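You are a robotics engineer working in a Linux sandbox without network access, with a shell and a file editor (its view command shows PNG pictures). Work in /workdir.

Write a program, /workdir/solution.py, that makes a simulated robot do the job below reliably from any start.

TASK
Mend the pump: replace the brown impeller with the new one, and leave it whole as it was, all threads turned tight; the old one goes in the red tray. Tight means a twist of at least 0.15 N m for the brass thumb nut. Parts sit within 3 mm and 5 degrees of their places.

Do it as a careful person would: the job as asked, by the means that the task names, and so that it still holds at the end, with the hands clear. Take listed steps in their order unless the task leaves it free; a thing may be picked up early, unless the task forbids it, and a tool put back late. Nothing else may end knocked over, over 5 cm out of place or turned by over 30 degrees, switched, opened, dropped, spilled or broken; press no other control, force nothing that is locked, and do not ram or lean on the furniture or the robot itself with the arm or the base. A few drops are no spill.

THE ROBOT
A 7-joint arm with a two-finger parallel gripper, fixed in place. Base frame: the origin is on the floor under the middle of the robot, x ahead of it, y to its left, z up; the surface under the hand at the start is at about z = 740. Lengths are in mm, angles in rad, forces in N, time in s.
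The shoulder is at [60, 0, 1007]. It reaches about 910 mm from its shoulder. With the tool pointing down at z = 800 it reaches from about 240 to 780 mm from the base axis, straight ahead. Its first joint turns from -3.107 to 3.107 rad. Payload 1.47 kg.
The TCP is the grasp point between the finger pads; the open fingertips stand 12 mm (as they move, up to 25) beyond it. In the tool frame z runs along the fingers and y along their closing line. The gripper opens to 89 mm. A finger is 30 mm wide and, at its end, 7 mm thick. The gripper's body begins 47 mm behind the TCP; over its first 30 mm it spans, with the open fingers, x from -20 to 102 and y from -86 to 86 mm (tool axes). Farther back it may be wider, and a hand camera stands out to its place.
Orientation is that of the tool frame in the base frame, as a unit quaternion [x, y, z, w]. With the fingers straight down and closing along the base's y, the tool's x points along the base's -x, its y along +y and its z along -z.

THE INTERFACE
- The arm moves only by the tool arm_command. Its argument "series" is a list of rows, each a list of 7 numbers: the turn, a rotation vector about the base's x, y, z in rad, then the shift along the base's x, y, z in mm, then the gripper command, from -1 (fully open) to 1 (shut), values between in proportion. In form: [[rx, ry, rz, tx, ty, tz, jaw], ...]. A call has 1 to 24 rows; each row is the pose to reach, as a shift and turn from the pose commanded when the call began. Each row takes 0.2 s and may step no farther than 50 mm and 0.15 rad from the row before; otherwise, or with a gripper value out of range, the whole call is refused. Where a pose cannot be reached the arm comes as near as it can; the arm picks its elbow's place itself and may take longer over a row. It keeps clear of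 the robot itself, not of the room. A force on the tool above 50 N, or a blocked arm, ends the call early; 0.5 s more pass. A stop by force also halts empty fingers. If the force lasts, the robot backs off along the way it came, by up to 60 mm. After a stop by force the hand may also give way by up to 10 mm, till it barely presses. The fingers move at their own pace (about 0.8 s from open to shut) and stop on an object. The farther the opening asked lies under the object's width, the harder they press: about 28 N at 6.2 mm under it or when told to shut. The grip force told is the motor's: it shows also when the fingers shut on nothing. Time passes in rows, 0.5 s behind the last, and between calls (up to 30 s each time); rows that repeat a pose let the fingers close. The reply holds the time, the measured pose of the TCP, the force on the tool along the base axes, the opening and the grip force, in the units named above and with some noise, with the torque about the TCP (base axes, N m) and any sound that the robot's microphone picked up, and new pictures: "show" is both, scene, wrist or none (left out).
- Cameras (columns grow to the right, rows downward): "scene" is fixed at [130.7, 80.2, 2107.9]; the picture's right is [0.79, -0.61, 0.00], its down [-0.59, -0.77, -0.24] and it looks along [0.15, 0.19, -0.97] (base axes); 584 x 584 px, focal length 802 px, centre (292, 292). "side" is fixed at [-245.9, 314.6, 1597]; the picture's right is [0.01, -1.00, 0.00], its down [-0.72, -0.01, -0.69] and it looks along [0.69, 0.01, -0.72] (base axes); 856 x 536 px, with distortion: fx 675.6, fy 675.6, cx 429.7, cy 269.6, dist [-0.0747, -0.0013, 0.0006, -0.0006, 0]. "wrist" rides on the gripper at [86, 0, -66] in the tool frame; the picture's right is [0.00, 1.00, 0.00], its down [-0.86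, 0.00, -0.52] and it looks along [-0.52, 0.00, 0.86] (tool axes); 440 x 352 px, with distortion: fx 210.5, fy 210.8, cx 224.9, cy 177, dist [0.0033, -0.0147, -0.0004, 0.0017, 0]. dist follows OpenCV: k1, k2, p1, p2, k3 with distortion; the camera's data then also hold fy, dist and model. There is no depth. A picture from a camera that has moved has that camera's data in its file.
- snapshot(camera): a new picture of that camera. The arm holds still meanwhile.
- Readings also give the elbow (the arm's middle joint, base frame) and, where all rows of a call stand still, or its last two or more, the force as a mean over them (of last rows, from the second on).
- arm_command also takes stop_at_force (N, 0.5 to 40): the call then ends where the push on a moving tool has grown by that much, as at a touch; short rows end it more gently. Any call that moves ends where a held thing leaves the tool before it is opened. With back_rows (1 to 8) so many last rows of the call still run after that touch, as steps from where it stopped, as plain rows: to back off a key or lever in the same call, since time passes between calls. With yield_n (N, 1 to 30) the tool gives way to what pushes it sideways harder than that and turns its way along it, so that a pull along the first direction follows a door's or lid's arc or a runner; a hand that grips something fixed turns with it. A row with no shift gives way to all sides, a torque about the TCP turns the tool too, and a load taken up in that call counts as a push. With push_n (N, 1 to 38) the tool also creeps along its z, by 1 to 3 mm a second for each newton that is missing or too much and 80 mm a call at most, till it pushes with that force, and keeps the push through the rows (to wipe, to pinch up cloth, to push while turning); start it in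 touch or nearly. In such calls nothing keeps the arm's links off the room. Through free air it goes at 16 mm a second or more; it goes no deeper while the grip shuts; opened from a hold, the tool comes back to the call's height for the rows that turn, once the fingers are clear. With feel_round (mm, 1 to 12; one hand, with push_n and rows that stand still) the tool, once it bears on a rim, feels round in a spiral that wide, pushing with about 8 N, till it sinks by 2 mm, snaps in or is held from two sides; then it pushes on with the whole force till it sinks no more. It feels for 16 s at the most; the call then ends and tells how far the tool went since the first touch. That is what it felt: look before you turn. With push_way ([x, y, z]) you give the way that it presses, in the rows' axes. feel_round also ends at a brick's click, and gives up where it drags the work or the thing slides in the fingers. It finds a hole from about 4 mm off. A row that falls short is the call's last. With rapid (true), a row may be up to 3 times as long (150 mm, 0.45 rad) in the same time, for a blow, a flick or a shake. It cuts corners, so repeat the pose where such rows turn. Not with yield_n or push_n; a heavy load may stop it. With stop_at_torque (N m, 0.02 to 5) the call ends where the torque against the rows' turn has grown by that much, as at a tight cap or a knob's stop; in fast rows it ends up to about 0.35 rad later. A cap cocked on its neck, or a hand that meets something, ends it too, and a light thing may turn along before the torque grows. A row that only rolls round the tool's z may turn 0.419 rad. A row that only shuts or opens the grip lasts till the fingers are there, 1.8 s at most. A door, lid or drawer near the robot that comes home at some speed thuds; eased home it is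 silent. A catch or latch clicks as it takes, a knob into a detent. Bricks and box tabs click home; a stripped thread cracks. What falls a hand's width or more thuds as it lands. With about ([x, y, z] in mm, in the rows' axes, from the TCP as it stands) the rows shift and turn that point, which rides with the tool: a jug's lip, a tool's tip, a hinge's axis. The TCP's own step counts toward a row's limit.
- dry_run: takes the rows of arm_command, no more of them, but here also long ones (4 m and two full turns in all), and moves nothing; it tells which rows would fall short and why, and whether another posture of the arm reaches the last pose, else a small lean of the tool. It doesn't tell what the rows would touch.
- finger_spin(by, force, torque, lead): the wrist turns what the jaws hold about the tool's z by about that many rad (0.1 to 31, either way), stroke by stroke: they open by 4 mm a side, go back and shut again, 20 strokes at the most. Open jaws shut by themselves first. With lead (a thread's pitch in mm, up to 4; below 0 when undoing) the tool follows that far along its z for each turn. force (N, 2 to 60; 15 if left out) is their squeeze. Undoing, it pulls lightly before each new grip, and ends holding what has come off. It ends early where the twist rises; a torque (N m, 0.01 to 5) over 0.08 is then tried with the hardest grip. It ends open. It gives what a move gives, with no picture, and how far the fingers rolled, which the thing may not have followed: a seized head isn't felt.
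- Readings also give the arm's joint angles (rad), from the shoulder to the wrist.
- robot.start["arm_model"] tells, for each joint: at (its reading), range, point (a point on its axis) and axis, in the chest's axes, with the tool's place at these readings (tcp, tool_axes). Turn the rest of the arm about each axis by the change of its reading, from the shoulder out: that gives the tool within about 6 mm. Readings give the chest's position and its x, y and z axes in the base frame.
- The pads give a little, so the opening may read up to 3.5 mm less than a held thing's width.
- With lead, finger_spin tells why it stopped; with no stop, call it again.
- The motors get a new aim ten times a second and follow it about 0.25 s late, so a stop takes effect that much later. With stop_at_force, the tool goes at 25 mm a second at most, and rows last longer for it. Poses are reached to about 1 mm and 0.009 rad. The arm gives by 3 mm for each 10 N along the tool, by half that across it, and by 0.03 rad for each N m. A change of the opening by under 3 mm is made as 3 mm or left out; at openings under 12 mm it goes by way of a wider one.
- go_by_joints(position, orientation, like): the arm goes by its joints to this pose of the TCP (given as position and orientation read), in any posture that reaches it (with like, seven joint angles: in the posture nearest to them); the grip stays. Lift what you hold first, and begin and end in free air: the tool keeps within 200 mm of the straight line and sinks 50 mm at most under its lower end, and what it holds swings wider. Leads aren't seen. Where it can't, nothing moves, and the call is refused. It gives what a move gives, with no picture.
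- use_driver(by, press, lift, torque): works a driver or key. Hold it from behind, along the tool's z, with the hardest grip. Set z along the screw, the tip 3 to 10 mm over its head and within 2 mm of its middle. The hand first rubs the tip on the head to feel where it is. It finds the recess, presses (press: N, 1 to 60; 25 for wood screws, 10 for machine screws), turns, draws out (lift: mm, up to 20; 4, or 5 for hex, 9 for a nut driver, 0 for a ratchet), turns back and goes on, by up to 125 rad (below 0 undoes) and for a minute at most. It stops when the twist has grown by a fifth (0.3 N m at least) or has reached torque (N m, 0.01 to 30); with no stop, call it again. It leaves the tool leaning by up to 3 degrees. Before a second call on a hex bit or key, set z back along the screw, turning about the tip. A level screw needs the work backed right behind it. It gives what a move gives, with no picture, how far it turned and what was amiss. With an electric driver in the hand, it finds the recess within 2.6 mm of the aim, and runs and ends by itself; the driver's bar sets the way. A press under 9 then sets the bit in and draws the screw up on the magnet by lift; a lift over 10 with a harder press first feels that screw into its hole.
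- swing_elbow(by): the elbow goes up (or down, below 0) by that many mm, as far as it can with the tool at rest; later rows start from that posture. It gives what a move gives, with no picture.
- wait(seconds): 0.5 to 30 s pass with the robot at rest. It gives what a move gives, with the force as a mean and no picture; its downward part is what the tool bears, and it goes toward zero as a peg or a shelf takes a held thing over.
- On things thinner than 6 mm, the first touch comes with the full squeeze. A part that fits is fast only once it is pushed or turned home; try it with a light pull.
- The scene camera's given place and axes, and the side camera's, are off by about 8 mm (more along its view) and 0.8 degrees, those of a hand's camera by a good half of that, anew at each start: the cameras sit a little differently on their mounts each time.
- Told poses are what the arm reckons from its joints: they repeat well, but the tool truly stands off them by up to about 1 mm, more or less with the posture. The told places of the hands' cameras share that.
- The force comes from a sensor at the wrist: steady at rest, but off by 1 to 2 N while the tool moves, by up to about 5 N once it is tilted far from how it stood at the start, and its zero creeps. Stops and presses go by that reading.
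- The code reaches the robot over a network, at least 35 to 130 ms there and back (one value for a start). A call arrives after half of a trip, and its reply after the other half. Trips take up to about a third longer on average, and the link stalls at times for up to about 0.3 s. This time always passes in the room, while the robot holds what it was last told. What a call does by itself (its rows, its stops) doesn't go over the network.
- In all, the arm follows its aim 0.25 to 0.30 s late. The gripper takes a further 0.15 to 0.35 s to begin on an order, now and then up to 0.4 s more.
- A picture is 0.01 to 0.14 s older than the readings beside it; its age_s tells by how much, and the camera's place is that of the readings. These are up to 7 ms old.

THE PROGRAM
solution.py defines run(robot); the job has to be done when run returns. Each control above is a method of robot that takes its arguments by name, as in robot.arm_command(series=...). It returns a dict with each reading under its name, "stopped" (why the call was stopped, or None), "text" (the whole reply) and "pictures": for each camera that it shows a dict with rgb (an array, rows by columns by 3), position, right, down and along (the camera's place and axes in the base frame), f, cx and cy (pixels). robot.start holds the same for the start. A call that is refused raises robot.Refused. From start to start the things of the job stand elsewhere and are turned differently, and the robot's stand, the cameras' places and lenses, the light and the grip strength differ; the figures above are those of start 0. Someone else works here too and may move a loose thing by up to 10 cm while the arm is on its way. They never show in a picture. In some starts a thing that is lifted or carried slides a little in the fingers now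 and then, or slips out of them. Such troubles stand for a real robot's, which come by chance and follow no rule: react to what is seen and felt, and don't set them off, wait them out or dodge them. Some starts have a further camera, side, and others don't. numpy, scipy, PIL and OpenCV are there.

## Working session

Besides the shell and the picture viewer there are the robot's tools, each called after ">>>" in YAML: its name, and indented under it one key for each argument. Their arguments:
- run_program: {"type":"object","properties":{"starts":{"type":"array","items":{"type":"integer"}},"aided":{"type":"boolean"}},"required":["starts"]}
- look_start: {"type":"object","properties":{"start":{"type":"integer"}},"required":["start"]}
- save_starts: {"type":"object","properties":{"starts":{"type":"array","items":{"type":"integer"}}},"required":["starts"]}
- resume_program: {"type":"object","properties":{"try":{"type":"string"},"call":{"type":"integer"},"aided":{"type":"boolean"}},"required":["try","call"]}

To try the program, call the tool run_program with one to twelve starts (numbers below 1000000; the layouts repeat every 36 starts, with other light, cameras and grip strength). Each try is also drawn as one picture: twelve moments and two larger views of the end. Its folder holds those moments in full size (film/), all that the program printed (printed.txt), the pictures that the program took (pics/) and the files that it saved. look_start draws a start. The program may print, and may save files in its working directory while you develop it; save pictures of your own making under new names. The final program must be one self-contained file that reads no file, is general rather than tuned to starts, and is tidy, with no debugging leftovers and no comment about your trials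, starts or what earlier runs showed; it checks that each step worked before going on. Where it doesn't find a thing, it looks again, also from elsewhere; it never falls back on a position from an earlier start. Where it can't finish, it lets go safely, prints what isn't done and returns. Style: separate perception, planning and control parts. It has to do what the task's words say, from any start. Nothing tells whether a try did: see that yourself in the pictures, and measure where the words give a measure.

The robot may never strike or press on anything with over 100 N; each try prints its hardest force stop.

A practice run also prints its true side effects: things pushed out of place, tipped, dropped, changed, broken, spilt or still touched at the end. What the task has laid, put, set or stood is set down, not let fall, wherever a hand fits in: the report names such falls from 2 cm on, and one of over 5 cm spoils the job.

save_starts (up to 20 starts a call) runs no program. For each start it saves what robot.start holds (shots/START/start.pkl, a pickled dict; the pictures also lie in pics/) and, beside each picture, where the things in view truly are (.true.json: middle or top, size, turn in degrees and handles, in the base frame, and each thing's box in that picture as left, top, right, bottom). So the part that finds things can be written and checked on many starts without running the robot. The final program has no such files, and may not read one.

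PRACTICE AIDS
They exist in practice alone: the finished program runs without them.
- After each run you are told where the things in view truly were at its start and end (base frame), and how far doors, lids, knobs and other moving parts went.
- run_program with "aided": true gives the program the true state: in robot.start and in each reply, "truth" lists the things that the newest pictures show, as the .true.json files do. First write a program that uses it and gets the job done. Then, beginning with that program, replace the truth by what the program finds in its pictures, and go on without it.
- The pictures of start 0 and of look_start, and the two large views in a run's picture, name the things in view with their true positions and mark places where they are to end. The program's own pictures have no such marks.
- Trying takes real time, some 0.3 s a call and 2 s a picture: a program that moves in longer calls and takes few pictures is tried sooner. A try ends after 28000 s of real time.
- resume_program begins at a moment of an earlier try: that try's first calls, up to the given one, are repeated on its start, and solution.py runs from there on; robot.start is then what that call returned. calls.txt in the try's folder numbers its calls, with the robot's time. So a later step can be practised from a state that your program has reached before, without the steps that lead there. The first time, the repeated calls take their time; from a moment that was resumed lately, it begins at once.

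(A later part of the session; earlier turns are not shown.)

View /workdir/dev/v/a.png

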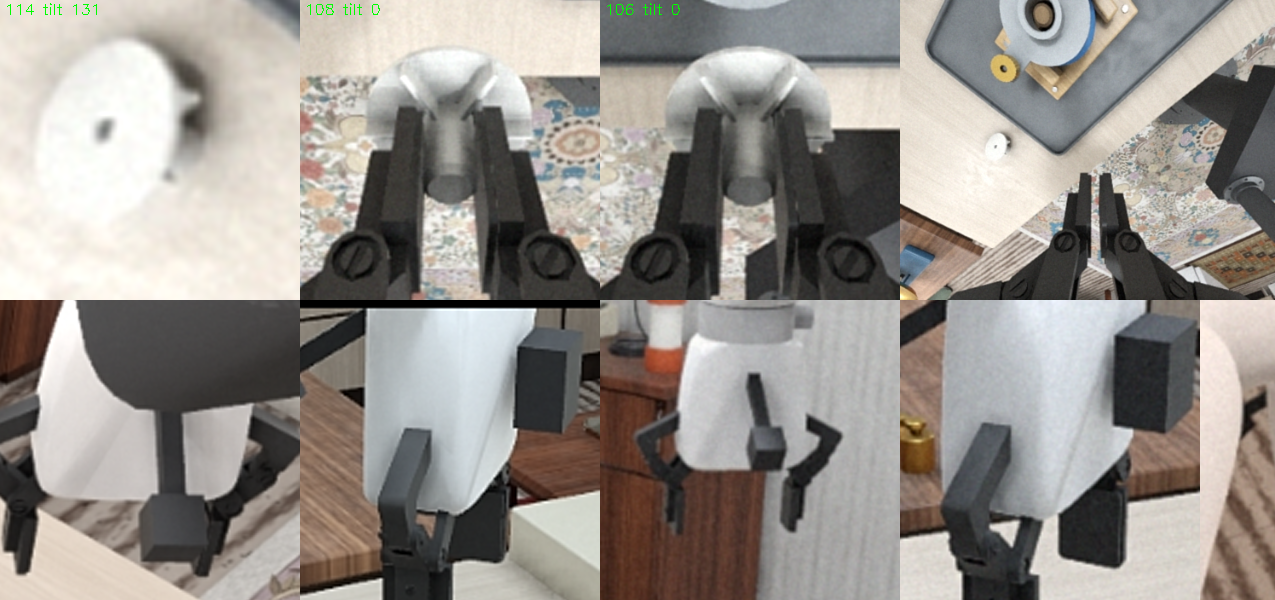

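```bash
cd /workdir; ls; wc -l src/*.py; cat dev/build.sh; cat src/a_perception.py
```

```text
dev
pics
runs
shots
solution.py
src
src_018
start0
tools_list.py
  521 src/a_perception.py
  150 src/b_planning.py
  701 src/c_control.py
 1372 total
#!/bin/bash
# build.sh final | build.sh dev [stop_step] [resume_dir resume_step] ; EXTRA=file appends an experiment
cd /workdir
cat src/a_perception.py src/b_planning.py src/c_control.py > dev/sol.py
if [ "$1" = final ]; then cp dev/sol.py solution.py; else
 R=None; [ -n "$3" ] && R="('$3',$4)"
 { cat dev/sol.py; [ -n "$EXTRA" ] && cat $EXTRA; echo; echo "_RESUME=$R; _STOP=${2:-99}"; cat dev/harness.py; } > solution.py
 [ -n "$3" ] && grep "== STEP $4 " runs/$3/trace.txt
fi
python3 -c "import ast;ast.parse(open('/workdir/solution.py').read())" && wc -l dev/sol.py
"""Mend the pump: take it apart, swap the impeller and put it together again.

Lengths are in mm, angles in rad, forces in N. A pose is a 4 x 4 matrix. A thing's own
frame has its origin in the middle of its foot. The tool's `roll` is the compass
direction of its x axis, on which the hand camera sits.
"""
import itertools
import re

import cv2
import numpy as np
from scipy.spatial import cKDTree
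from scipy.spatial.transform import Rotation


# ======================================================================================
# Geometry and the shapes of the things
# ======================================================================================

SHOULDER = np.array([60.0, 0.0, 1007.0])


def pose(x=0.0, y=0.0, z=0.0, yaw=0.0):
    c, s = np.cos(yaw), np.sin(yaw)
    return np.array([[c, -s, 0, x], [s, c, 0, y], [0, 0, 1, z], [0, 0, 0, 1.0]])


def nudge(step):
    """The pose for a small step: three shifts, then a rotation vector."""
    out = pose(*step[:3])
    out[:3, :3] = Rotation.from_rotvec(step[3:]).as_matrix()
    return out


def apply(frame, points):
    return np.asarray(points, float) @ frame[:3, :3].T + frame[:3, 3]


def yaw_of(frame):
    return np.arctan2(frame[1, 0], frame[0, 0])


def tilt_of(frame):
    return np.arccos(min(1.0, abs(frame[2, 2])))


def wrap(angle, period=2 * np.pi):
    return (angle + period / 2) % period - period / 2


def apart(a, b):
    """Level distance between two poses."""
    return np.linalg.norm(a[:2, 3] - b[:2, 3])


def arc(x, y, z, r, n, start=0.0, end=2 * np.pi):
    """Edge samples on a level arc, as rows of point and tangent."""
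    a = start + (end - start) * (np.arange(n) + 0.5) / n
    return np.column_stack([x + r * np.cos(a), y + r * np.sin(a), z + 0 * a,
                            -np.sin(a), np.cos(a), 0 * a])


def line(a, b, n):
    a, b = np.array(a, float), np.array(b, float)
    t = (np.arange(n)[:, None] + 0.5) / n
    return np.hstack([a + t * (b - a), np.tile((b - a) / np.linalg.norm(b - a), (n, 1))])


def oblong(hx, hy, z, corner, n):
    """The straight sides of a level rectangle, less its corners."""
    sides = [line((corner - hx, s * hy, z), (hx - corner, s * hy, z), n) for s in (-1, 1)]
    ends = [line((s * hx, corner - hy, z), (s * hx, hy - corner, z), round(n * hy / hx))
            for s in (-1, 1)]
    return np.vstack(sides + ends)


def ears(root, tip, half, z):
    """The outline of two ears that stand out along x."""
    parts = [line((s * tip, 2 - half, z), (s * tip, half - 2, z), 5) for s in (-1, 1)]
    parts += [line((s * root, t * half, z), (s * (tip - 2), t * half, z), 6)
              for s in (-1, 1) for t in (-1, 1)]
    return np.vstack(parts)


def cylinder(x, y, r, z0, z1):
    return 1, x, y, r, r, z0, z1


def block(x, y, hx, hy, z0, z1):
    return 0, x, y, hx, hy, z0, z1


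class Shape:
    """Edges to fit, upright solids that hide and obstruct, and spots of known colour.

    `period` is the yaw after which the shape looks the same; 0 for a round one.
    """

    def __init__(self, edges, solids, spots, period):
        self.edges = np.vstack(edges)
        self.solids = np.array(solids, float)
        self.spots = [(colour, np.array(points, float)[:, :3]) for colour, points in spots]
        self.period = period
        self.height = self.solids[:, 6].max()
        self.radius = np.linalg.norm(self.edges[:, :2], axis=1).max()

    def uncovered(self, points):
        return ~hidden(points, (0, 0, 1e4), pose(), self.solids)

    def carrying(self, other, at):
        """This shape with another one fixed to it at the offset `at`."""
        x, y, z = at
        return Shape([self.edges, other.edges + (x, y, z, 0, 0, 0)],
                     np.vstack([self.solids, other.solids + (0, x, y, 0, 0, z, z)]),
                     self.spots + [(c, points + at) for c, points in other.spots], self.period)


def impeller_shape(colour):
    turns = np.arange(6) * np.pi / 3
    vanes = [line(*apply(pose(yaw=a), [(11, side, 11), (25, side, 11)]), 4)
             for a in turns for side in (-1.2, 1.2)]
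    return Shape([arc(0, 0, 3.3, 27.2, 42), arc(0, 0, 30, 7.9, 16)] + vanes,
                 [cylinder(0, 0, 27, 0, 3.3), cylinder(0, 0, 8, 3.3, 31)],
                 [(colour, np.vstack([arc(0, 0, 4, 20, 9), arc(0, 0, 31, 3, 3)]))], np.pi / 3)


STUD_X, STUD_TOP, RIM_Z, COVER_THICK, SHAFT_TOP = 56.0, 136.0, 120.0, 5.0, 123.3

PUMP = Shape(
    [oblong(85.3, 60.2, 13.2, 4, 16), arc(0, 0, RIM_Z, 39.1, 40), arc(0, 0, RIM_Z, 31.7, 32),
     ears(43, 65.9, 9.9, RIM_Z)]
    + [arc(s * 73.3, t * 45.1, 18, 3.8, 6) for s in (-1, 1) for t in (-1, 1)],
    [block(0, 0, 85, 60, 0, 13), cylinder(0, 0, 44, 13, 92), cylinder(0, 0, 39, 92, RIM_Z),
     block(-55, 0, 9, 42, 13, 52), block(55, 0, 9, 42, 13, 52), block(22, 55, 7, 30, 100, 114),
     block(0, 0, 66, 10, 110, RIM_Z), cylinder(-STUD_X, 0, 3, RIM_Z, STUD_TOP),
     cylinder(STUD_X, 0, 3, RIM_Z, STUD_TOP)],
    [("wood", oblong(78, 54, 13, 0, 5)), ("blue", line((22, 48, 114), (22, 78, 114), 4)),
     ("blue", arc(0, 0, RIM_Z, 35.5, 8))],
    2 * np.pi)
COVER = Shape(
    [arc(0, 0, 5, 39, 44), arc(0, 0, 24, 16.6, 20), arc(0, 0, 24, 11.7, 20), ears(43, 67, 11, 5),
     arc(-STUD_X, 0, 5, 3.6, 8), arc(STUD_X, 0, 5, 3.6, 8)],
    [cylinder(0, 0, 39, 0, 5), block(0, 0, 67, 11, 0, 5), cylinder(0, 0, 17, 5, 24)],
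    [("grey", arc(0, 0, 5, 33, 10))], np.pi)
NUT = Shape([arc(0, 0, 15, 11.26, 28), arc(0, 0, 15, 2.75, 8), arc(0, 0, 0.5, 11.26, 20)],
            [cylinder(0, 0, 11.3, 0, 15)],
            [("brass", np.vstack([arc(0, 0, 15, 7.5, 6), arc(0, 0, 6, 10, 6)]))], 0)
STRAINER = Shape([arc(0, 0, 31, 25.8, 48), arc(0, 0, 0.5, 25.8, 48)], [cylinder(0, 0, 26, 0, 32)],
                 [("black", arc(0, 0, 32, 18, 8))], 0)
OLD_IMPELLER, NEW_IMPELLER = impeller_shape("brown"), impeller_shape("white")
RED_TRAY = Shape(
    [oblong(64.8, 49.8, 17, 14, 14), oblong(57, 42, 3, 14, 8)],
    [block(0, 0, 65, 50, 0, 4)] + [block(s * 63, 0, 2, 50, 4, 18) for s in (-1, 1)]
    + [block(0, s * 48, 65, 2, 4, 18) for s in (-1, 1)],
    [("red", oblong(61, 46, 18, 6, 5)), ("not red", oblong(70, 55, 18, 6, 5))], np.pi)


def fingertip(gap):
    """How far the fingertips stand beyond the TCP at this opening."""
    return float(np.interp(gap, (0, 23, 36, 52, 70, 89), (25, 25.1, 24.8, 22.9, 18.5, 12)))


def finger_solids(gap):
    """The fingers as solids in the tool's frame."""
    tip, inner = fingertip(gap), gap / 2
    return np.array([solid for s in (-1, 1) for solid in (
        block(0, s * (inner + 4), 16, 5, tip - 45, tip + 1),
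        block(0, s * (inner + 10), 18, 10, tip - 55, tip - 18),
        block(0, s * (inner + 25), 18, 25, -70, tip - 42))])


# ======================================================================================
# Perception
# ======================================================================================

SURE, SEEN = 0.6, 0.42
SLOPE_UNIT = np.float32(20)


def ramp(value, low, high):
    return np.clip((value - low) / (high - low), 0, 1)


def batches(rows, size=1500):
    return np.array_split(rows, len(rows) // size + 1)


def hidden(points, eye, frame, solids):
    """Which points the solids, standing in `frame`, hide from the eye."""
    back = np.linalg.inv(frame)
    start = apply(back, points)[:, None]
    way = apply(back, eye) - start
    way = np.where(np.abs(way) < 1e-6, 1e-6, way)
    middle = np.column_stack([solids[:, 1:3], solids[:, 5:].mean(1)])
    half = np.column_stack([solids[:, 3:5], (solids[:, 6] - solids[:, 5]) / 2]) - 0.4
    t0, t1 = (middle - half - start) / way, (middle + half - start) / way
    enter = np.maximum(np.minimum(t0, t1).max(2), 1.5 / np.linalg.norm(way, axis=2))
    leave = np.minimum(np.maximum(t0, t1).min(2), 1)
    offset, flat = (start - middle)[..., :2], way[..., :2]
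    nearest = np.clip(-(offset * flat).sum(2) / (flat ** 2).sum(2), enter, leave)
    in_circle = np.linalg.norm(offset + nearest[..., None] * flat, axis=2) < half[:, 0]
    return ((enter < leave) & (in_circle | (solids[:, 0] == 0))).any(1)


def colour_layers(image, bright):
    """For each named colour, how well each pixel matches it (0 to 1)."""
    r, g, b = np.moveaxis(cv2.GaussianBlur(image, (0, 0), 1), 2, 0)
    total = r + g + b + 15
    light, yellow = (r + g + b) / (3 * bright), (g - b) / total
    red, blue = (r - 2 * g + b) / total, (b - r) / total
    plain = ramp(np.abs(blue), 0.13, 0.09)
    warm = ramp(red, 0.1, 0.05) * ramp(-blue, 0.03, 0.07)
    return {"blue": ramp(blue, 0.1, 0.16), "red": ramp(red, 0.05, 0.11),
            "not red": ramp(red, 0.11, 0.05),
            "wood": warm * ramp(yellow, 0.025, 0.05),
            "brass": np.maximum(warm * ramp(yellow, 0.06, 0.12), 0.6 * ramp(light, 1.05, 1.15)),
            "brown": warm * ramp(yellow, 0.025, 0.05) * ramp(light, 0.9, 0.7),
            "black": plain * ramp(light, 0.65, 0.45), "white": plain * ramp(light, 0.45, 0.7),
            "grey": plain * ramp(light, 0.3, 0.45) * ramp(-blue, 0.05, 0.01)}


class View:
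    """One picture with its camera.

    `mount` corrects the told place of the camera. `hand` lists the pose and solids of
    what rides in front of it: the fingers, then a part that they hold.
    """

    def __init__(self, picture, mount=None, hand=()):
        axes = np.column_stack([picture["right"], picture["down"], picture["along"]])
        self.told = pose(*picture["position"])
        self.told[:3, :3] = Rotation.from_matrix(axes).as_matrix()
        self.mount = pose() if mount is None else mount
        self.focal = np.array([picture["f"], picture.get("fy", picture["f"])])
        self.centre = np.array([picture["cx"], picture["cy"]])
        self.lens = np.array(picture.get("dist", np.zeros(5)), float)
        self.hand = list(hand)
        image = cv2.GaussianBlur(np.asarray(picture["rgb"], np.float32), (0, 0), 0.7)
        bright = np.percentile(image.mean(2), 90)
        slope = [cv2.Sobel(image, -1, dx, 1 - dx, scale=25 / bright) for dx in (1, 0)]
        rough = np.sqrt(sum((cv2.GaussianBlur(s, (0, 0), 1) ** 2).sum(2) for s in slope))
        self.plain = cv2.erode((rough < 7).astype(np.uint8), np.ones((3, 3))) > 0
        self.dark = image.mean(2) < 0.25 * bright
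        self.slope = [np.rint(SLOPE_UNIT * s).astype(np.int16) for s in slope]
        self.colours = {name: (255 * layer).astype(np.uint8)
                        for name, layer in colour_layers(image, bright).items()}

    @property
    def camera(self):
        return self.told @ self.mount

    def project(self, points, mount=None):
        camera = self.camera if mount is None else self.told @ mount
        local = (points - camera[:3, 3]) @ camera[:3, :3]
        depth = np.maximum(local[..., 2], 1.0)
        x, y = (np.clip(local[..., i] / depth, -1.6, 1.6) for i in (0, 1))
        k1, k2, p1, p2, k3 = self.lens
        r2 = x * x + y * y
        swell = 1 + r2 * (k1 + r2 * (k2 + r2 * k3))
        return np.stack([x * swell + 2 * p1 * x * y + p2 * (r2 + 2 * x * x),
                         y * swell + 2 * p2 * x * y + p1 * (r2 + 2 * y * y)],
                        -1) * self.focal + self.centre

    def inside(self, pixels, border=3):
        high = np.array(self.plain.shape[::-1]) - 1 - border
        return ((pixels >= border) & (pixels <= high)).all(-1)

    def read(self, layer, pixels, *more):
        """The values of an image layer at these pixels, 0 outside the picture."""
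        col = np.clip(np.rint(pixels[..., 0]), 0, layer.shape[1] - 1).astype(int)
        row = np.clip(np.rint(pixels[..., 1]), 0, layer.shape[0] - 1).astype(int)
        return layer[(row, col) + more] * self.inside(pixels, 0)

    def tint(self, colour, points):
        """How well the picture matches a colour at these points (0 to 1)."""
        return self.read(self.colours[colour], self.project(points)) / 255

    def shows(self, points, others):
        """Which points are in the picture and not behind the fingers or the other things."""
        seen = self.inside(self.project(points))
        for frame, solids in [*others, *self.hand]:
            seen[seen] = ~hidden(points[seen], self.camera[:3, 3], frame, solids)
        return seen

    def overlooks(self, points):
        """Which points the camera looks down on steeply enough to judge them."""
        way = self.camera[:3, 3] - points
        return np.linalg.norm(way, axis=-1) < 1.7 * way[..., 2]

    def normals(self, points, tangents):
        pixels = self.project(points)
        along = self.project(points + tangents) - pixels
        along /= np.linalg.norm(along, axis=-1, keepdims=True) + 1e-9
        return pixels, along[..., ::-1] * (-1, 1)

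    def find_edges(self, pixels, normals, reach):
        """How far along each normal the best edge lies, and how strong it is."""
        if len(pixels) == 0:
            return np.zeros(0), np.zeros(0)
        steps = 0.5 * np.arange(-int(2 * reach) - 1, int(2 * reach) + 2)
        grid = (pixels[:, None] + steps[:, None] * normals[:, None]).astype(np.float32)
        gx, gy = (cv2.remap(s, grid, None, cv2.INTER_CUBIC) / SLOPE_UNIT for s in self.slope)
        nx, ny = normals[:, 0, None, None], normals[:, 1, None, None]
        across = np.linalg.norm(gx * nx + gy * ny, axis=2)
        clean = across - np.linalg.norm(gy * nx - gx * ny, axis=2)
        before, here, after = across[:, :-2], across[:, 1:-1], across[:, 2:]
        strength = np.maximum(clean[:, 1:-1], 0) * (here >= before) * (here >= after)
        best = (np.sqrt(strength) * np.exp(-0.5 * (steps[1:-1] / reach) ** 2)).argmax(1)
        pick = np.arange(len(best)), best
        bend = np.minimum(before[pick] - 2 * here[pick] + after[pick], -1e-6)
        between = np.clip(0.25 * (before[pick] - after[pick]) / bend, -0.25, 0.25)
        return steps[best + 1] + between, strength[pick]

    def edge_layers(self, slack):
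        """For each of eight directions, how clear an edge lies within `slack` pixels."""
        gx, gy = (s / SLOPE_UNIT for s in self.slope)
        xx, yy, xy = (gx * gx).sum(2), (gy * gy).sum(2), (gx * gy).sum(2)
        facing, strength = 0.5 * np.arctan2(2 * xy, xx - yy), ramp(np.sqrt(xx + yy), 3, 12)
        disc = cv2.getStructuringElement(cv2.MORPH_ELLIPSE, (2 * slack + 1,) * 2)
        return np.dstack([cv2.dilate((strength * np.cos(facing - k * np.pi / 8) ** 10)
                                     .astype(np.float32), disc) for k in range(8)])


class Sighting:
    """Where a shape was fitted, and how well the pictures bear that out (0 to 1)."""

    def __init__(self, frame, edges, colour, shown):
        self.frame, self.edges, self.colour, self.shown = frame, edges, colour, shown
        self.score = edges * (0.4 + 0.6 * colour) * ramp(shown, 0.1, 0.3)


def visible_edges(view, shape, frame, others):
    points = apply(frame, shape.edges[:, :3])
    seen = view.shows(points, [(frame, shape.solids), *others])
    own = shape.edges[seen]
    return (own[:, :3], *view.normals(points[seen], own[:, 3:] @ frame[:3, :3].T))


def judge(views, shape, frame, others):
    """How much of the shape's outline and colour the pictures show at this pose."""
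    hits, tints = [], []
    for view in views:
        _, pixels, normals = visible_edges(view, shape, frame, others)
        offset, strength = view.find_edges(pixels, normals, 2)
        hits.append(ramp(np.abs(offset), 1.5, 0.8) * ramp(strength, 1, 4))
        for colour, spots in shape.spots:
            points = apply(frame, spots)
            points = points[view.shows(points, [(frame, shape.solids), *others])]
            if len(points):
                tints.append(view.tint(colour, points).mean())
    hits = np.concatenate(hits)
    return Sighting(frame, hits.sum() / max(len(hits), 1), np.mean(tints or [0.0]),
                    len(hits) / (len(views) * len(shape.edges)))


def match_edges(view, shape, frame, others, reach):
    """Pairs the shape's visible edge points with the edges that the picture shows."""
    own, pixels, normals = visible_edges(view, shape, frame, others)
    offset, strength = view.find_edges(pixels, normals, reach)
    return own, pixels + offset[:, None] * normals, normals, ramp(strength, 1, 12)


def adjust(x, place, views, matches, scale):
    """Robust least squares over x, which a unit prior holds near zero.

    `place(x)` gives the shape's pose and the cameras' mount (None: as the views have it).
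    """
    def misfit(x):
        frame, mount = place(x)
        return np.concatenate([
            ((view.project(apply(frame, own), mount) - found) * normals).sum(1)
            for view, (own, found, normals, _) in zip(views, matches)])

    trust = np.concatenate([match[3] for match in matches]) / max(1.0, scale) ** 2
    for _ in range(5):
        error = misfit(x)
        slope = np.column_stack([(misfit(x + 1e-3 * e) - error) / 1e-3 for e in np.eye(len(x))])
        weighted = slope.T * trust / (1 + (error / scale) ** 2)
        x = x - np.linalg.solve(weighted @ slope + np.eye(len(x)), weighted @ error + x)
    return x


def fit(views, shape, frame, play, others=(), reaches=(5, 3, 2, 1.5), pivot=None):
    """Moves a shape's edges onto those in the pictures.

    `play` tells how far each shift and turn is expected to be off, in the axes of
    `pivot` (the shape's own if left out); 0 holds it fixed.
    """
    pivot = frame if pivot is None else pivot
    basis, rest = np.diag(play)[:, np.asarray(play) > 0], np.linalg.inv(pivot) @ frame

    def place(x):
        return pivot @ nudge(basis @ x) @ rest, None

    x = np.zeros(basis.shape[1])
    for reach in reaches:
        matches = [match_edges(view, shape, place(x)[0], others, reach) for view in views]
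        x = adjust(x, place, views, matches, reach / 4)
    return judge(views, shape, place(x)[0], others)


def calibrate(views, shape, frames, height):
    """Fits the hand camera's mount and the pose of one upright shape at a known height.

    `frames` are the poses that fit each view alone. The views keep the new mount.
    """
    start = pose(*np.mean([frame[:2, 3] for frame in frames], 0), height, yaw_of(frames[0]))

    def place(x):
        return (start @ pose(20 * x[0], 20 * x[1], 0, 0.1 * x[2]),
                nudge(x[3:] * (6, 6, 6, 0.01, 0.01, 0.01)))

    for view in views:
        view.mount = pose()
    x = np.zeros(9)
    matches = [match_edges(view, shape, frame, (), 2) for view, frame in zip(views, frames)]
    for scale in (20, 3, 1, 0.5, 0.4, 0.4):
        x = adjust(x, place, views, matches, scale)
        frame, mount = place(x)
        if scale <= 1:
            for view in views:
                view.mount = mount
            matches = [match_edges(view, shape, frame, (), 4 * scale) for view in views]
    return mount, min((judge([view], shape, frame, ()) for view in views), key=lambda s: s.edges)


def sliding(shape, shift=20.0, rise=0.0, turn=0.2):
    """The play of a thing that stands upright."""
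    return np.array([shift, shift, rise, 0, 0, turn if shape.period else 0])


def search(view, shape, around, radius, others=(), rise=0.0, keep=4):
    """Sightings of an upright shape within `radius` of a pose, the best first."""
    scale = view.focal[0] / np.linalg.norm(view.camera[:3, 3] - around[:3, 3])
    step = max(2.0, 2.5 / scale)
    axis = np.arange(-radius, radius + step, step)
    places = np.stack(np.meshgrid(axis, axis, [0.0]), -1).reshape(-1, 3)
    places = places[np.linalg.norm(places, axis=1) <= radius] + around[:3, 3]
    out = np.linalg.norm((places - SHOULDER)[:, :2], axis=1)
    places = places[(out > 280) & (out < 860) & view.overlooks(places)
                    & view.inside(view.project(places + (0, 0, shape.height / 3)), -10)]
    if radius > 40:
        halo = arc(0, 0, 0, shape.radius + 5 + 5 / scale, 16)[:, :3]
        places = places[sum(view.read(view.plain, view.project(places + h)) for h in halo) > 2]
    edges = shape.edges[shape.uncovered(shape.edges[:, :3]) & (shape.edges[:, 2] > 1)]
    tints = [(colour, spots) for colour, spots in shape.spots if shape.uncovered(spots).any()]
    edges = edges[::max(1, len(edges) // 60)]
    span = np.linalg.norm(edges[:, :2], axis=1).mean()
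    turns = max(1, int(np.ceil(shape.period * span / (2.5 * step))))
    layers, found = view.edge_layers(2), []
    yaws = yaw_of(around) + wrap(np.arange(turns) * shape.period / turns, shape.period or 1)
    for yaw, likely in itertools.product(yaws, batches(np.arange(len(places)))):
        turn, tint = pose(yaw=yaw), np.zeros(len(places))
        for k, (colour, spots) in enumerate(tints):
            points = places[likely, None] + apply(turn, spots)
            tint[likely] += view.tint(colour, points).mean(1) / len(tints)
            likely = likely[tint[likely] > 0.3 * (k + 1) / len(tints)]
        pixels, normals = view.normals(places[likely, None] + apply(turn, edges[:, :3]),
                                       apply(turn, edges[:, 3:]))
        facing = np.rint(np.arctan2(normals[..., 1], normals[..., 0]) * 8 / np.pi).astype(int) % 8
        score = view.read(layers, pixels, facing).mean(1) * (0.4 + 0.6 * tint[likely])
        found += [(score[k], *places[likely[k]], yaw) for k in np.argsort(-score)[:40]]
    starts = []
    for _, *place in sorted(found, reverse=True):
        start = pose(*place)
        if len(starts) < keep and all(apart(start, other) > 2.5 * step
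                                      or abs(wrap(place[3] - yaw_of(other))) > 2
                                      for other in starts):
            starts.append(start)
    return best_first(fit([view], shape, start, sliding(shape, rise=rise), others,
                          (4, 4, 3, 2, 1.5)) for start in starts)


def best_first(sightings):
    return sorted(sightings, key=lambda sighting: -sighting.score)


def locate(views, shape, around, radius, others):
    """Sightings of an upright shape, each tested in all the views that ought to show it."""
    found = []
    for view in views:
        for seen in search(view, shape, around, radius, others, rise=4):
            if seen.score > SEEN and all(apart(seen.frame, old.frame) > 6 for old in found):
                witnesses = [other for other in views if other is view
                             or other.overlooks(seen.frame[:3, 3])
                             and judge([other], shape, seen.frame, others).shown > 0.6]
                found.append(fit(witnesses, shape, seen.frame, sliding(shape, rise=4), others))
                found[-1].score *= 1.0 if len(witnesses) > 1 else 0.75
    return best_first(seen for seen in found if seen.score > SEEN)


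class Ground:
    """A map of the plain, empty surface on the level of a pose.

    `room` holds, for each of the `points`, the radius of such surface around it.
    """

    def __init__(self, around, cell=4.0, span=520.0):
        self.cell, self.axis = cell, np.arange(-span, span + cell, cell)
        grid = np.stack(np.meshgrid(self.axis, self.axis, [0.0]), -1)
        self.points = grid.reshape(-1, 3) + around[:3, 3]
        self.room = np.zeros(len(self.points))

    def add(self, views, others):
        shown, marked = np.zeros(len(self.points)), np.zeros(len(self.points), bool)
        for view in views:
            for steep in batches(np.flatnonzero(view.overlooks(self.points))):
                seen = steep[view.shows(self.points[steep], others)]
                shown[seen] += 1
                marked[seen] |= view.read(~view.plain | view.dark, view.project(self.points[seen]))
        free = (shown >= 2) & ~marked | (self.room > 0)
        free = np.pad(free.reshape(len(self.axis), -1), 1).astype(np.uint8)
        self.room = self.cell * cv2.distanceTransform(free, cv2.DIST_L2, 5)[1:-1, 1:-1].ravel()

    def room_at(self, points):
        cells = np.rint((points - self.points[0])[:, :2] / self.cell).astype(int)
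        return self.room[np.clip(cells, 0, len(self.axis) - 1) @ (1, len(self.axis))]

    def forbid(self, frame, radius):
        away = np.linalg.norm((self.points - frame[:3, 3])[:, :2], axis=1)
        self.room = np.minimum(self.room, np.maximum(away - radius, 0))
```

```bash
cd /workdir; cat src/b_planning.py
```

```text
# ======================================================================================
# Planning
# ======================================================================================

WORKTOP = 743.0
ROLL_LIMIT = 2.6


def bearing(frame):
    """The compass direction from the shoulder to a pose."""
    return np.arctan2(frame[1, 3] - SHOULDER[1], frame[0, 3] - SHOULDER[0])


def twist(tool):
    """The tool's roll, counted from the direction in which the arm reaches."""
    return wrap(yaw_of(tool) - bearing(tool))


def tool_pose(point, roll):
    return pose(*point, roll) @ np.diag([1.0, -1.0, -1.0, 1.0])


def tool_over(frame, height, roll):
    return tool_pose(frame[:3, 3] + (0, 0, height), roll)


def raised(frame, height):
    return pose(z=height) @ frame


def spare_reach(tool):
    """How much farther out the arm could hold the tool in this attitude."""
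    wrist = tool[:3, 3] - 247 * tool[:3, 2] - SHOULDER
    return 76 + np.sqrt(max(649 ** 2 - wrist[2] ** 2, 0)) - np.linalg.norm(wrist[:2])


def drawn_in(tool, spare=8.0):
    """The pose itself, or the nearest one on the way to the shoulder that is in reach."""
    short = max(0.0, spare - spare_reach(tool))
    return pose(*(-short * np.array([np.cos(bearing(tool)), np.sin(bearing(tool))]))) @ tool


def lifted(tool, height):
    """The pose in reach above this one that is at least at the given height."""
    return drawn_in(raised(tool, max(0.0, height - tool[2, 3])))


def leaned(tool, spare=16.0):
    """The pose with its fingers leaning outward by as much as it takes to reach it."""
    out, axis = tool.copy(), np.array([np.sin(bearing(tool)), -np.cos(bearing(tool)), 0])
    for angle in np.arange(0, 0.6, 0.02):
        out[:3, :3] = Rotation.from_rotvec(angle * axis).as_matrix() @ tool[:3, :3]
        if spare_reach(out) >= spare:
            break
    return out


def holding(in_hand, frame, roll, period=0.0):
    """The tool's pose that holds a part at `frame`, turned to suit this roll.

    With a period, the part is only turned by whole periods.
    """
    back = np.linalg.inv(in_hand)
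    turn = wrap(roll - yaw_of(frame @ back))
    return frame @ pose(yaw=turn - wrap(turn, period) if period else turn) @ back


def glide(start, end, step):
    """Poses from start to end, one a row. The roll keeps away from the wrist's stop."""
    swing = twist(end) - twist(start) + wrap(bearing(end) - bearing(start))
    rest = Rotation.from_matrix((pose(yaw=-swing) @ end)[:3, :3] @ start[:3, :3].T).as_rotvec()
    shift = end[:3, 3] - start[:3, 3]
    rows = np.ceil(max(np.linalg.norm(shift) / step, (abs(swing) + np.linalg.norm(rest)) / 0.14, 1))
    path = []
    for t in np.arange(1, rows + 1) / rows:
        frame = pose(*(start[:3, 3] + t * shift), t * swing)
        frame[:3, :3] = frame[:3, :3] @ Rotation.from_rotvec(t * rest).as_matrix() @ start[:3, :3]
        path.append(frame)
    return path


def route(start, corner, end, step):
    """Poses from start to end, pausing at the corner."""
    lead_in = glide(start, corner, step) + [corner] if np.abs(corner - start).max() > 0.5 else []
    return lead_in + glide(corner, end, step)


def outline(frame, solids):
    """Points along the upper edges of solids."""
    return apply(frame, np.vstack([
        (arc(0, 0, top, hx, 24) if is_round else oblong(hx, hy, top, 0, int(hx / 3) + 2))[:, :3]
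        + (x, y, 0) for is_round, x, y, hx, hy, _, top in solids]))


def clearance(tool, gap, obstacles):
    """How near the hand comes to the obstacle points on its way down; below 0 it hits them."""
    x, y, z = apply(np.linalg.inv(tool), obstacles).T
    hand = [(-15, 15, gap / 2 + 8, fingertip(gap)), (-18, 18, gap / 2 + 19, fingertip(gap) - 18),
            (-18, 18, gap / 2 + 48, -18), (-24, 24, 58, -44), (-32, 32, 58, -75),
            (0, 104, 22, -46), (-60, 0, 22, -68), (-45, 45, 45, -125)]
    return min(np.max([back - x, x - front, np.abs(y) - half, z - tip], 0).min()
               for back, front, half, tip in hand)


def choose_hold(frame, holds, roll, obstacles):
    """A pose of the tool over `frame` and its opening, from a list of (height, opening).

    The first hold that leaves the hand room wins, at the roll nearest to the given one.
    """
    if spare_reach(tool_over(frame, holds[0][0] + 50, 0)) < 8:
        options = [(leaned(tool_over(frame, height + 3, bearing(frame))), gap)
                   for height, gap in holds]
    else:
        options = [(tool_over(frame, height, roll + 0.2 * k), gap)
                   for height, gap in holds for k in sorted(range(-15, 16), key=abs)]
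    return max((option for option in options if abs(twist(option[0])) < ROLL_LIMIT),
               key=lambda option: min(clearance(*option, obstacles), 12))


def choose_parking(ground, part, pump, roll, obstacles):
    """A pose for a part on bare ground close to the pump, or None.

    The nearest spot with ample room for the part and the hand wins, else the roomiest.
    """
    spots = ground.points[ground.room > part.shape.solids[0, 3] + 6]
    spots = spots[np.argsort(np.linalg.norm(spots - pump[:3, 3], axis=1))][::3]
    edge, near = outline(pose(), part.shape.solids), cKDTree(obstacles[:, :2])
    best, best_margin = None, 0.25
    for spot in spots:
        for turn in (0, 0.8, -0.8, np.pi / 2) if part.shape.period == np.pi else (0,):
            frame = pose(*spot, yaw_of(pump) + turn)
            tool, rim = tool_over(frame, part.grip_height, roll + turn), apply(frame, edge)
            margin = min(1.0, spare_reach(tool) / 55, ground.room_at(rim).min() / 22)
            if margin > best_margin and abs(twist(tool)) < ROLL_LIMIT:
                margin = min(margin, near.query(rim[:, :2])[0].min() / 40,
                             clearance(tool, part.open_gap, obstacles) / 30)
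                if margin > best_margin:
                    best, best_margin = frame, margin
    return best


def survey_poses(around, height):
    """Places from which the hand camera looks over the worktop on both sides of a pose."""
    ahead = bearing(around)
    frame = pose(*around[:2, 3], height, ahead)
    return [drawn_in(tool_pose(apply(frame, (out, side, 0)), ahead + turn), 15)
            for out, side, turn in ((-70, 90, -1.3), (-30, 20, -0.3), (-80, -130, 0.9),
                                    (-50, -230, 1.5), (-100, -310, 0.6), (-160, -410, 0.3))]
```

```bash
cd /workdir; sed -n 1,380p src/c_control.py
```

```text
# ======================================================================================
# Control: the arm
# ======================================================================================

class Mishap(Exception):
    """A step did not go as planned; it may be tried again."""


class Arm:
    """Moves the tool. `aim` is the commanded pose and `tool` the measured one.

    `load` is the width of what the fingers hold, and `sounds` collects what was heard.
    """

    def __init__(self, robot):
        self.robot, self.load, self.sounds = robot, None, ""
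        self._read(robot.start)
        self.aim, self.opening = self.tool, self.gap

    def _read(self, reply):
        self.tool = pose(*reply["position"])
        self.tool[:3, :3] = Rotation.from_quat(reply["orientation"]).as_matrix()
        self.gap, self.stopped, self.text = reply["finger_gap"], reply["stopped"], reply["text"]
        self.sounds += " ".join(re.findall(r"heard: (.*)", self.text))

    def _call(self, control, **arguments):
        try:
            self._read(control(**arguments))
        except self.robot.Refused as refusal:
            raise Mishap(f"the robot refused a move ({refusal})") from None

    def _check_load(self):
        if self.load is not None and self.gap < self.load - 4:
            self.load = None
            raise Mishap("the part slipped out of the fingers")

    def _send(self, path, **options):
        jaw = float(np.clip(1 - self.opening / 44.5, -1, 1))
        series = [[*Rotation.from_matrix(frame[:3, :3] @ self.aim[:3, :3].T).as_rotvec().tolist(),
                   *(frame[:3, 3] - self.aim[:3, 3]).tolist(), jaw] for frame in path]
        self._call(self.robot.arm_command, series=series, **options)
        if self.stopped and "row's line" in self.stopped:
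            way = path[-1][:3, 3] - self.aim[:3, 3]
            share = (self.tool[:3, 3] - self.aim[:3, 3]) @ way / (way @ way)
            self.aim = pose(*(share * way)) @ self.aim
        else:
            self.aim = self.tool if self.stopped or "push_n" in options else path[-1]
        self._check_load()

    def follow(self, path, **options):
        """Goes through the poses, one a row. Tells whether it got to the end."""
        for k in range(0, len(path), 24):
            self._send(path[k:k + 24], **options)
            if self.stopped:
                return False
        return True

    def move(self, target, step=30.0, by_way_of=None, **options):
        """Goes to a pose through free air."""
        corner = self.aim if by_way_of is None else by_way_of
        for slack in (3, 3, 4, 8):
            if not self.follow(route(self.aim, corner, target, step), **options):
                raise Mishap("the hand met something on its way")
            turn = Rotation.from_matrix(target[:3, :3] @ self.tool[:3, :3].T).magnitude()
            if np.linalg.norm(target[:3, 3] - self.tool[:3, 3]) < slack and turn < 0.012 * slack:
                return
            corner = self.aim = self.tool
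        raise Mishap("the arm fell short of a pose")

    def rise(self, height, step=10.0, **options):
        """Goes straight up, or down if negative. Tells whether it went all the way."""
        return self.follow(glide(self.aim, raised(self.aim, height), step), **options)

    def touch(self, depth, force=3.0, step=1.0):
        """Creeps down by at most `depth`. Tells whether it met something."""
        return not self.rise(-depth, step, stop_at_force=force)

    def push(self, force, rows=12, **options):
        self._send([self.aim] * rows, push_n=force, **options)

    def open(self, gap):
        self.load = None
        if abs(gap - self.opening) > 1:
            self.opening = gap
            self._send([self.aim])

    def grip(self, width):
        self.open(width - 12)
        if not -3.5 < self.gap - width < 1.5:
            raise Mishap(f"the fingers closed to {self.gap:.1f} mm, not on the part")
        self.load = width

    def screw(self, turns, pitch, **options):
        """Turns the gripped nut, clockwise if positive. Returns the turns made.

        The fingers end open, unless the nut has come off its thread.
        """
        self._call(self.robot.finger_spin, by=float(np.clip(2 * np.pi * turns, -31, 31)),
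                   lead=float(np.sign(turns) * pitch), force=30, **options)
        self.aim = self.tool
        if "come off" not in self.text:
            self.load, self.opening = None, self.gap
        return float(re.search(r"fingers rolled: (\S+)", self.text).group(1)) / (2 * np.pi)

    def straighten(self, target):
        """Goes to a pose by the joints, with the elbow upright; failing that, in a line."""
        try:
            self._call(self.robot.go_by_joints, position=target[:3, 3].tolist(),
                       orientation=Rotation.from_matrix(target[:3, :3]).as_quat().tolist(),
                       like=[float(bearing(target)), 0.2, 0, 1.7, 0, 1.2, float(-twist(target))])
        except Mishap:
            self.move(target)
        self.aim = self.tool if self.stopped else target
        self._check_load()

    def picture(self, camera):
        return self.robot.snapshot(camera=camera)["pictures"][camera]


# ======================================================================================
# Control: what is where
# ======================================================================================

class Thing:
    """Something on the worktop. `frame` is its pose, None until it is found."""

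    def __init__(self, name, shape):
        self.name, self.shape, self.frame, self.state = name, shape, None, "loose"


class Part(Thing):
    """A part of the pump: "fitted" at its `seat`, "held" in the hand or "loose".

    It is gripped across `width`, with the TCP `grip_height` above its foot. On its way
    onto the pump it can first touch `entry` above its seat. A fitted part that is not
    yet home stands `proud` above its seat.
    """

    def __init__(self, name, shape, seat, width, grip_height, entry, state="fitted"):
        super().__init__(name, shape)
        self.seat, self.width, self.grip_height = np.array(seat, float), width, grip_height
        self.entry, self.state, self.open_gap = entry, state, width + 13
        self.in_hand, self.proud = None, 0.0

    def holds(self):
        """Heights of the TCP and openings for picking the part up, the best first."""
        highest = self.shape.height + fingertip(self.width) - 9
        return [(self.grip_height, self.open_gap), (self.grip_height, self.width + 8),
                (max(self.grip_height, highest), self.width + 8)]


class Bench:
    """Keeps track of the things with the hand camera."""

    def __init__(self, arm):
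        self.arm, self.mount, self.ground, self.views = arm, pose(), None, []
        top = RIM_Z + COVER_THICK
        self.pump, self.tray = Thing("pump", PUMP), Thing("red tray", RED_TRAY)
        self.strainer = Part("strainer", STRAINER, (0, 0, top), 52, 32, 19)
        self.nuts = [Part("thumb nut", NUT, (x, 0, top), 23, 29, STUD_TOP - top)
                     for x in (STUD_X, -STUD_X)]
        self.cover = Part("cover", COVER, (0, 0, RIM_Z), 34, 33, STUD_TOP - RIM_Z)
        self.old = Part("brown impeller", OLD_IMPELLER, (0, 0, 104.5), 16, 39.5, 19)
        self.new = Part("new impeller", NEW_IMPELLER, (0, 0, 104.5), 16, 39.5, 19, "loose")
        self.parts = [self.strainer, *self.nuts, self.cover, self.old, self.new]

    # ---- What is known

    def shape_of(self, thing):
        shape = thing.shape
        for part in self.parts if thing is self.pump else ():
            if part.state == "fitted":
                shape = shape.carrying(part.shape, part.seat + (0, 0, part.proud))
        return shape

    def seat_of(self, part):
        return self.pump.frame @ pose(*part.seat)

    def standing(self, but=None):
        return [thing for thing in (self.pump, self.tray, *self.parts)
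                if thing.state == "loose" and thing.frame is not None and thing is not but]

    def held(self):
        return next((part for part in self.parts if part.state == "held"), None)

    def others(self, but=None):
        return [(thing.frame, self.shape_of(thing).solids) for thing in self.standing(but)]

    def obstacles(self, but=None):
        return np.vstack([outline(*other) for other in self.others(but)])

    def unclaimed(self, part, sightings):
        """The first of the sightings that is not where another part stands."""
        places = [other.frame for other in self.standing(part)
                  if isinstance(other, Part) and isinstance(part, Part)]
        return next((seen for seen in sightings if seen.score > SEEN
                     and all(apart(seen.frame, place) > 15 for place in places)), None)

    # ---- Getting about

    def square_roll(self):
        """The roll at which the fingers close along the pump's ears."""
        pump = self.pump.frame
        return bearing(pump) + wrap(yaw_of(pump) + np.pi / 2 - bearing(pump), np.pi)

    def travel_height(self):
        part = self.held()
        hang = 25 if part is None else part.in_hand[2, 3]
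        return self.pump.frame[2, 3] + self.shape_of(self.pump).height + hang + 22

    def travel(self, target):
        """Goes over everything to a pose, and feels its way on the last leg down."""
        arm, height = self.arm, self.travel_height()
        arm.move(lifted(target, height), 30 if self.held() else 45, lifted(arm.aim, height))
        if target[2, 3] < height - 1:
            arm.move(target, 6, stop_at_force=12)

    def settle(self):
        """Rises clear of everything and brings the elbow upright."""
        arm = self.arm
        top = lifted(arm.aim, self.travel_height() + 40)
        arm.move(top, 20, raised(arm.aim, min(20, top[2, 3] - arm.aim[2, 3])))
        arm.straighten(drawn_in(tool_pose(top[:3, 3], self.square_roll()), 20))

    # ---- Looking

    def look(self):
        arm, part = self.arm, self.held()
        hand = [(arm.tool, finger_solids(arm.gap))]
        hand += [] if part is None else [(arm.tool @ part.in_hand, part.shape.solids)]
        return View(arm.picture("wrist"), self.mount, hand)

    def overhead(self, frame, roll, back=60.0):
        """Looks at a pose from the travel height, with the camera nearly straight above it."""
        tool = tool_pose((*frame[:2, 3], self.travel_height()), roll) @ pose(x=-back)
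        self.travel(drawn_in(tool, 12))
        return self.look()

    def spot(self, thing, view):
        """The best sighting of a thing in one view, at or near its last place."""
        shape, others = self.shape_of(thing), self.others(thing)
        found = [fit([view], shape, thing.frame, sliding(shape), others)]
        if found[0].score < SURE:
            found += search(view, shape, thing.frame, 140, others, 0 if thing is self.pump else 4)
        return self.unclaimed(thing, best_first(found))

    def refresh(self, view, but=None):
        """Follows the things that ought to show in this view and have been moved."""
        for thing in self.standing(but):
            if judge([view], self.shape_of(thing), thing.frame, self.others(thing)).shown > 0.35:
                seen = self.spot(thing, view)
                if seen and seen.score > SURE and apart(seen.frame, thing.frame) > 3:
                    thing.frame = seen.frame

    def survey(self, wanted):
        """Looks over the whole worktop for these things and for bare ground."""
        level, views = raised(self.pump.frame, -3), []
        for tool in survey_poses(level, self.travel_height() + 60):
            self.travel(tool)
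            views.append(self.look())
        self.ground = self.ground or Ground(level)
        self.ground.add(views, self.others())
        views, self.views = self.views + views, []
        for thing in wanted:
            found = locate(views, self.shape_of(thing), level, 520, self.others(thing))
            seen = self.unclaimed(thing, found)
            if seen is None:
                raise Mishap(f"the {thing.name} is not to be seen")
            thing.frame = seen.frame

    def sight(self, thing):
        """Finds a thing anew from above. Returns the view that shows it."""
        for attempt in range(5):
            if attempt == 3 or thing.frame is None:
                self.survey([thing])
            view = self.overhead(thing.frame, self.square_roll() + (0, 0.7, -0.7)[attempt % 3])
            self.refresh(view, thing)
            seen = self.spot(thing, view)
            if seen:
                moved, thing.frame = apart(seen.frame, thing.frame), seen.frame
                if moved < 8:
                    return view
        raise Mishap(f"the {thing.name} is not to be seen")

    def measure_pump(self):
        """Fits the pump closely from where the hand is, above all its rim. Returns the view."""
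        view, pump = self.look(), self.pump
        seen = fit([view], self.shape_of(pump), pump.frame, (20, 20, 0.3, 0.003, 0.003, 0.2),
                   self.others(pump), pivot=raised(pump.frame, RIM_Z))
        if seen.score < SEEN or apart(seen.frame, pump.frame) > 8:
            raise Mishap("the pump is not where it was")
        middle = apply(seen.frame, (0, 0, RIM_Z))
        pump.frame = pose(*middle[:2], pump.frame[2, 3], yaw_of(seen.frame))
        return view

    def measure_held(self, part, view):
        """Fits how the part sits in the fingers, where it may have slid."""
        tool, view.hand = self.arm.tool, view.hand[:1]
        frame, pads = tool @ part.in_hand, tool @ pose(z=15)
        turn = 1.0 if part.shape.period else 0.0
        seen = fit([view], part.shape, frame, (0.5, 0.3, 0.2, 0, 0, 0.02 * turn), (), (2, 1.5), pads)
        slid = fit([view], part.shape, frame, (2, 0.3, 2, 0, 0, 0.08 * turn), (),
                   (8, 6, 4, 3, 2, 1.5), pads)
        seen = slid if slid.edges > seen.edges + 0.1 else seen
        if tilt_of(frame) > 0.05 or seen.edges < SEEN:
            raise Mishap(f"the {part.name} sits askew in the fingers")
        part.in_hand = np.linalg.inv(tool) @ seen.frame

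    def find_pump(self):
        """Finds the pump roughly: in the fixed cameras, else by sweeping the hand camera."""
        arm, shape = self.arm, self.shape_of(self.pump)
        scene = View(arm.picture("scene"))
        eye, along = scene.camera[:3, 3], scene.camera[:3, 2]
        middle = pose(*(eye + along * (WORKTOP - eye[2]) / along[2]))
        views = [scene] + [View(arm.picture(name)) for name in arm.robot.start["pictures"]
                           if name == "side"]
        for tool in [None] + survey_poses(middle, WORKTOP + 330):
            if tool is not None:
                arm.straighten(tool)
                views = [self.look(), View(arm.picture("scene"))]
            for view in views:
                found = search(view, shape, middle, 700, rise=15)
                if found and found[0].score > SEEN:
                    frame = found[0].frame
                    self.pump.frame = pose(*frame[:2, 3], WORKTOP, yaw_of(frame))
                    return
        raise Mishap("the pump is not to be seen")

    def calibrate(self):
        """Measures the pump and the hand camera's mount from several sides and by a touch."""
        arm, pump, shape = self.arm, self.pump, self.shape_of(self.pump)
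        ahead, self.mount, views, frames = bearing(pump.frame), pose(), [], []
        arm.open(89)
        arm.straighten(drawn_in(tool_over(pump.frame, 290, ahead + 1.2) @ pose(x=-40), 20))
        for turn, back, height in ((1.2, 40, 270), (1.9, 0, 215), (0.7, 55, 210), (-0.6, 0, 230),
                                   (-1.9, 45, 215), (-1.0, 10, 205), (0, 20, 210)):
            self.travel(drawn_in(tool_over(pump.frame, height, ahead + turn) @ pose(x=-back), 12))
            view = self.look()
            found = search(view, shape, pump.frame, 30 if views else 160, rise=10, keep=3)
            if found and found[0].score > SURE:
                views.append(view)
                frames.append(found[0].frame)
                pump.frame = found[0].frame
        if len(views) < 4:
            raise Mishap("the pump is not where it was")
        height = np.median([frame[2, 3] for frame in frames])
        pump.frame = calibrate(views, shape, frames, height)[1].frame
        arm.open(0)
        top = drawn_in(tool_over(pump.frame, shape.height + fingertip(0) + 16, ahead), 6)
        self.travel(top)
        if not arm.touch(32, 2.5, 1.5):
            raise Mishap("the top of the pump was not felt")
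        height = arm.tool[2, 3] - fingertip(0) - shape.height
        arm.move(top)
        mount, seen = calibrate(views, shape, frames, height)
        if seen.edges < SURE:
            raise Mishap("the views of the pump disagree")
        self.mount, pump.frame, self.views = mount, seen.frame, views


# ======================================================================================
# Control: the job
# ======================================================================================

PITCH = 1.0
THREAD = 6.0
TIGHT = 0.25


class Repair:
    """The steps of the job. Each one can be called again after a mishap."""

    def __init__(self, robot):
        self.arm = Arm(robot)
        self.bench = Bench(self.arm)
        self.dragged = np.zeros(3)

    def steps(self):
```

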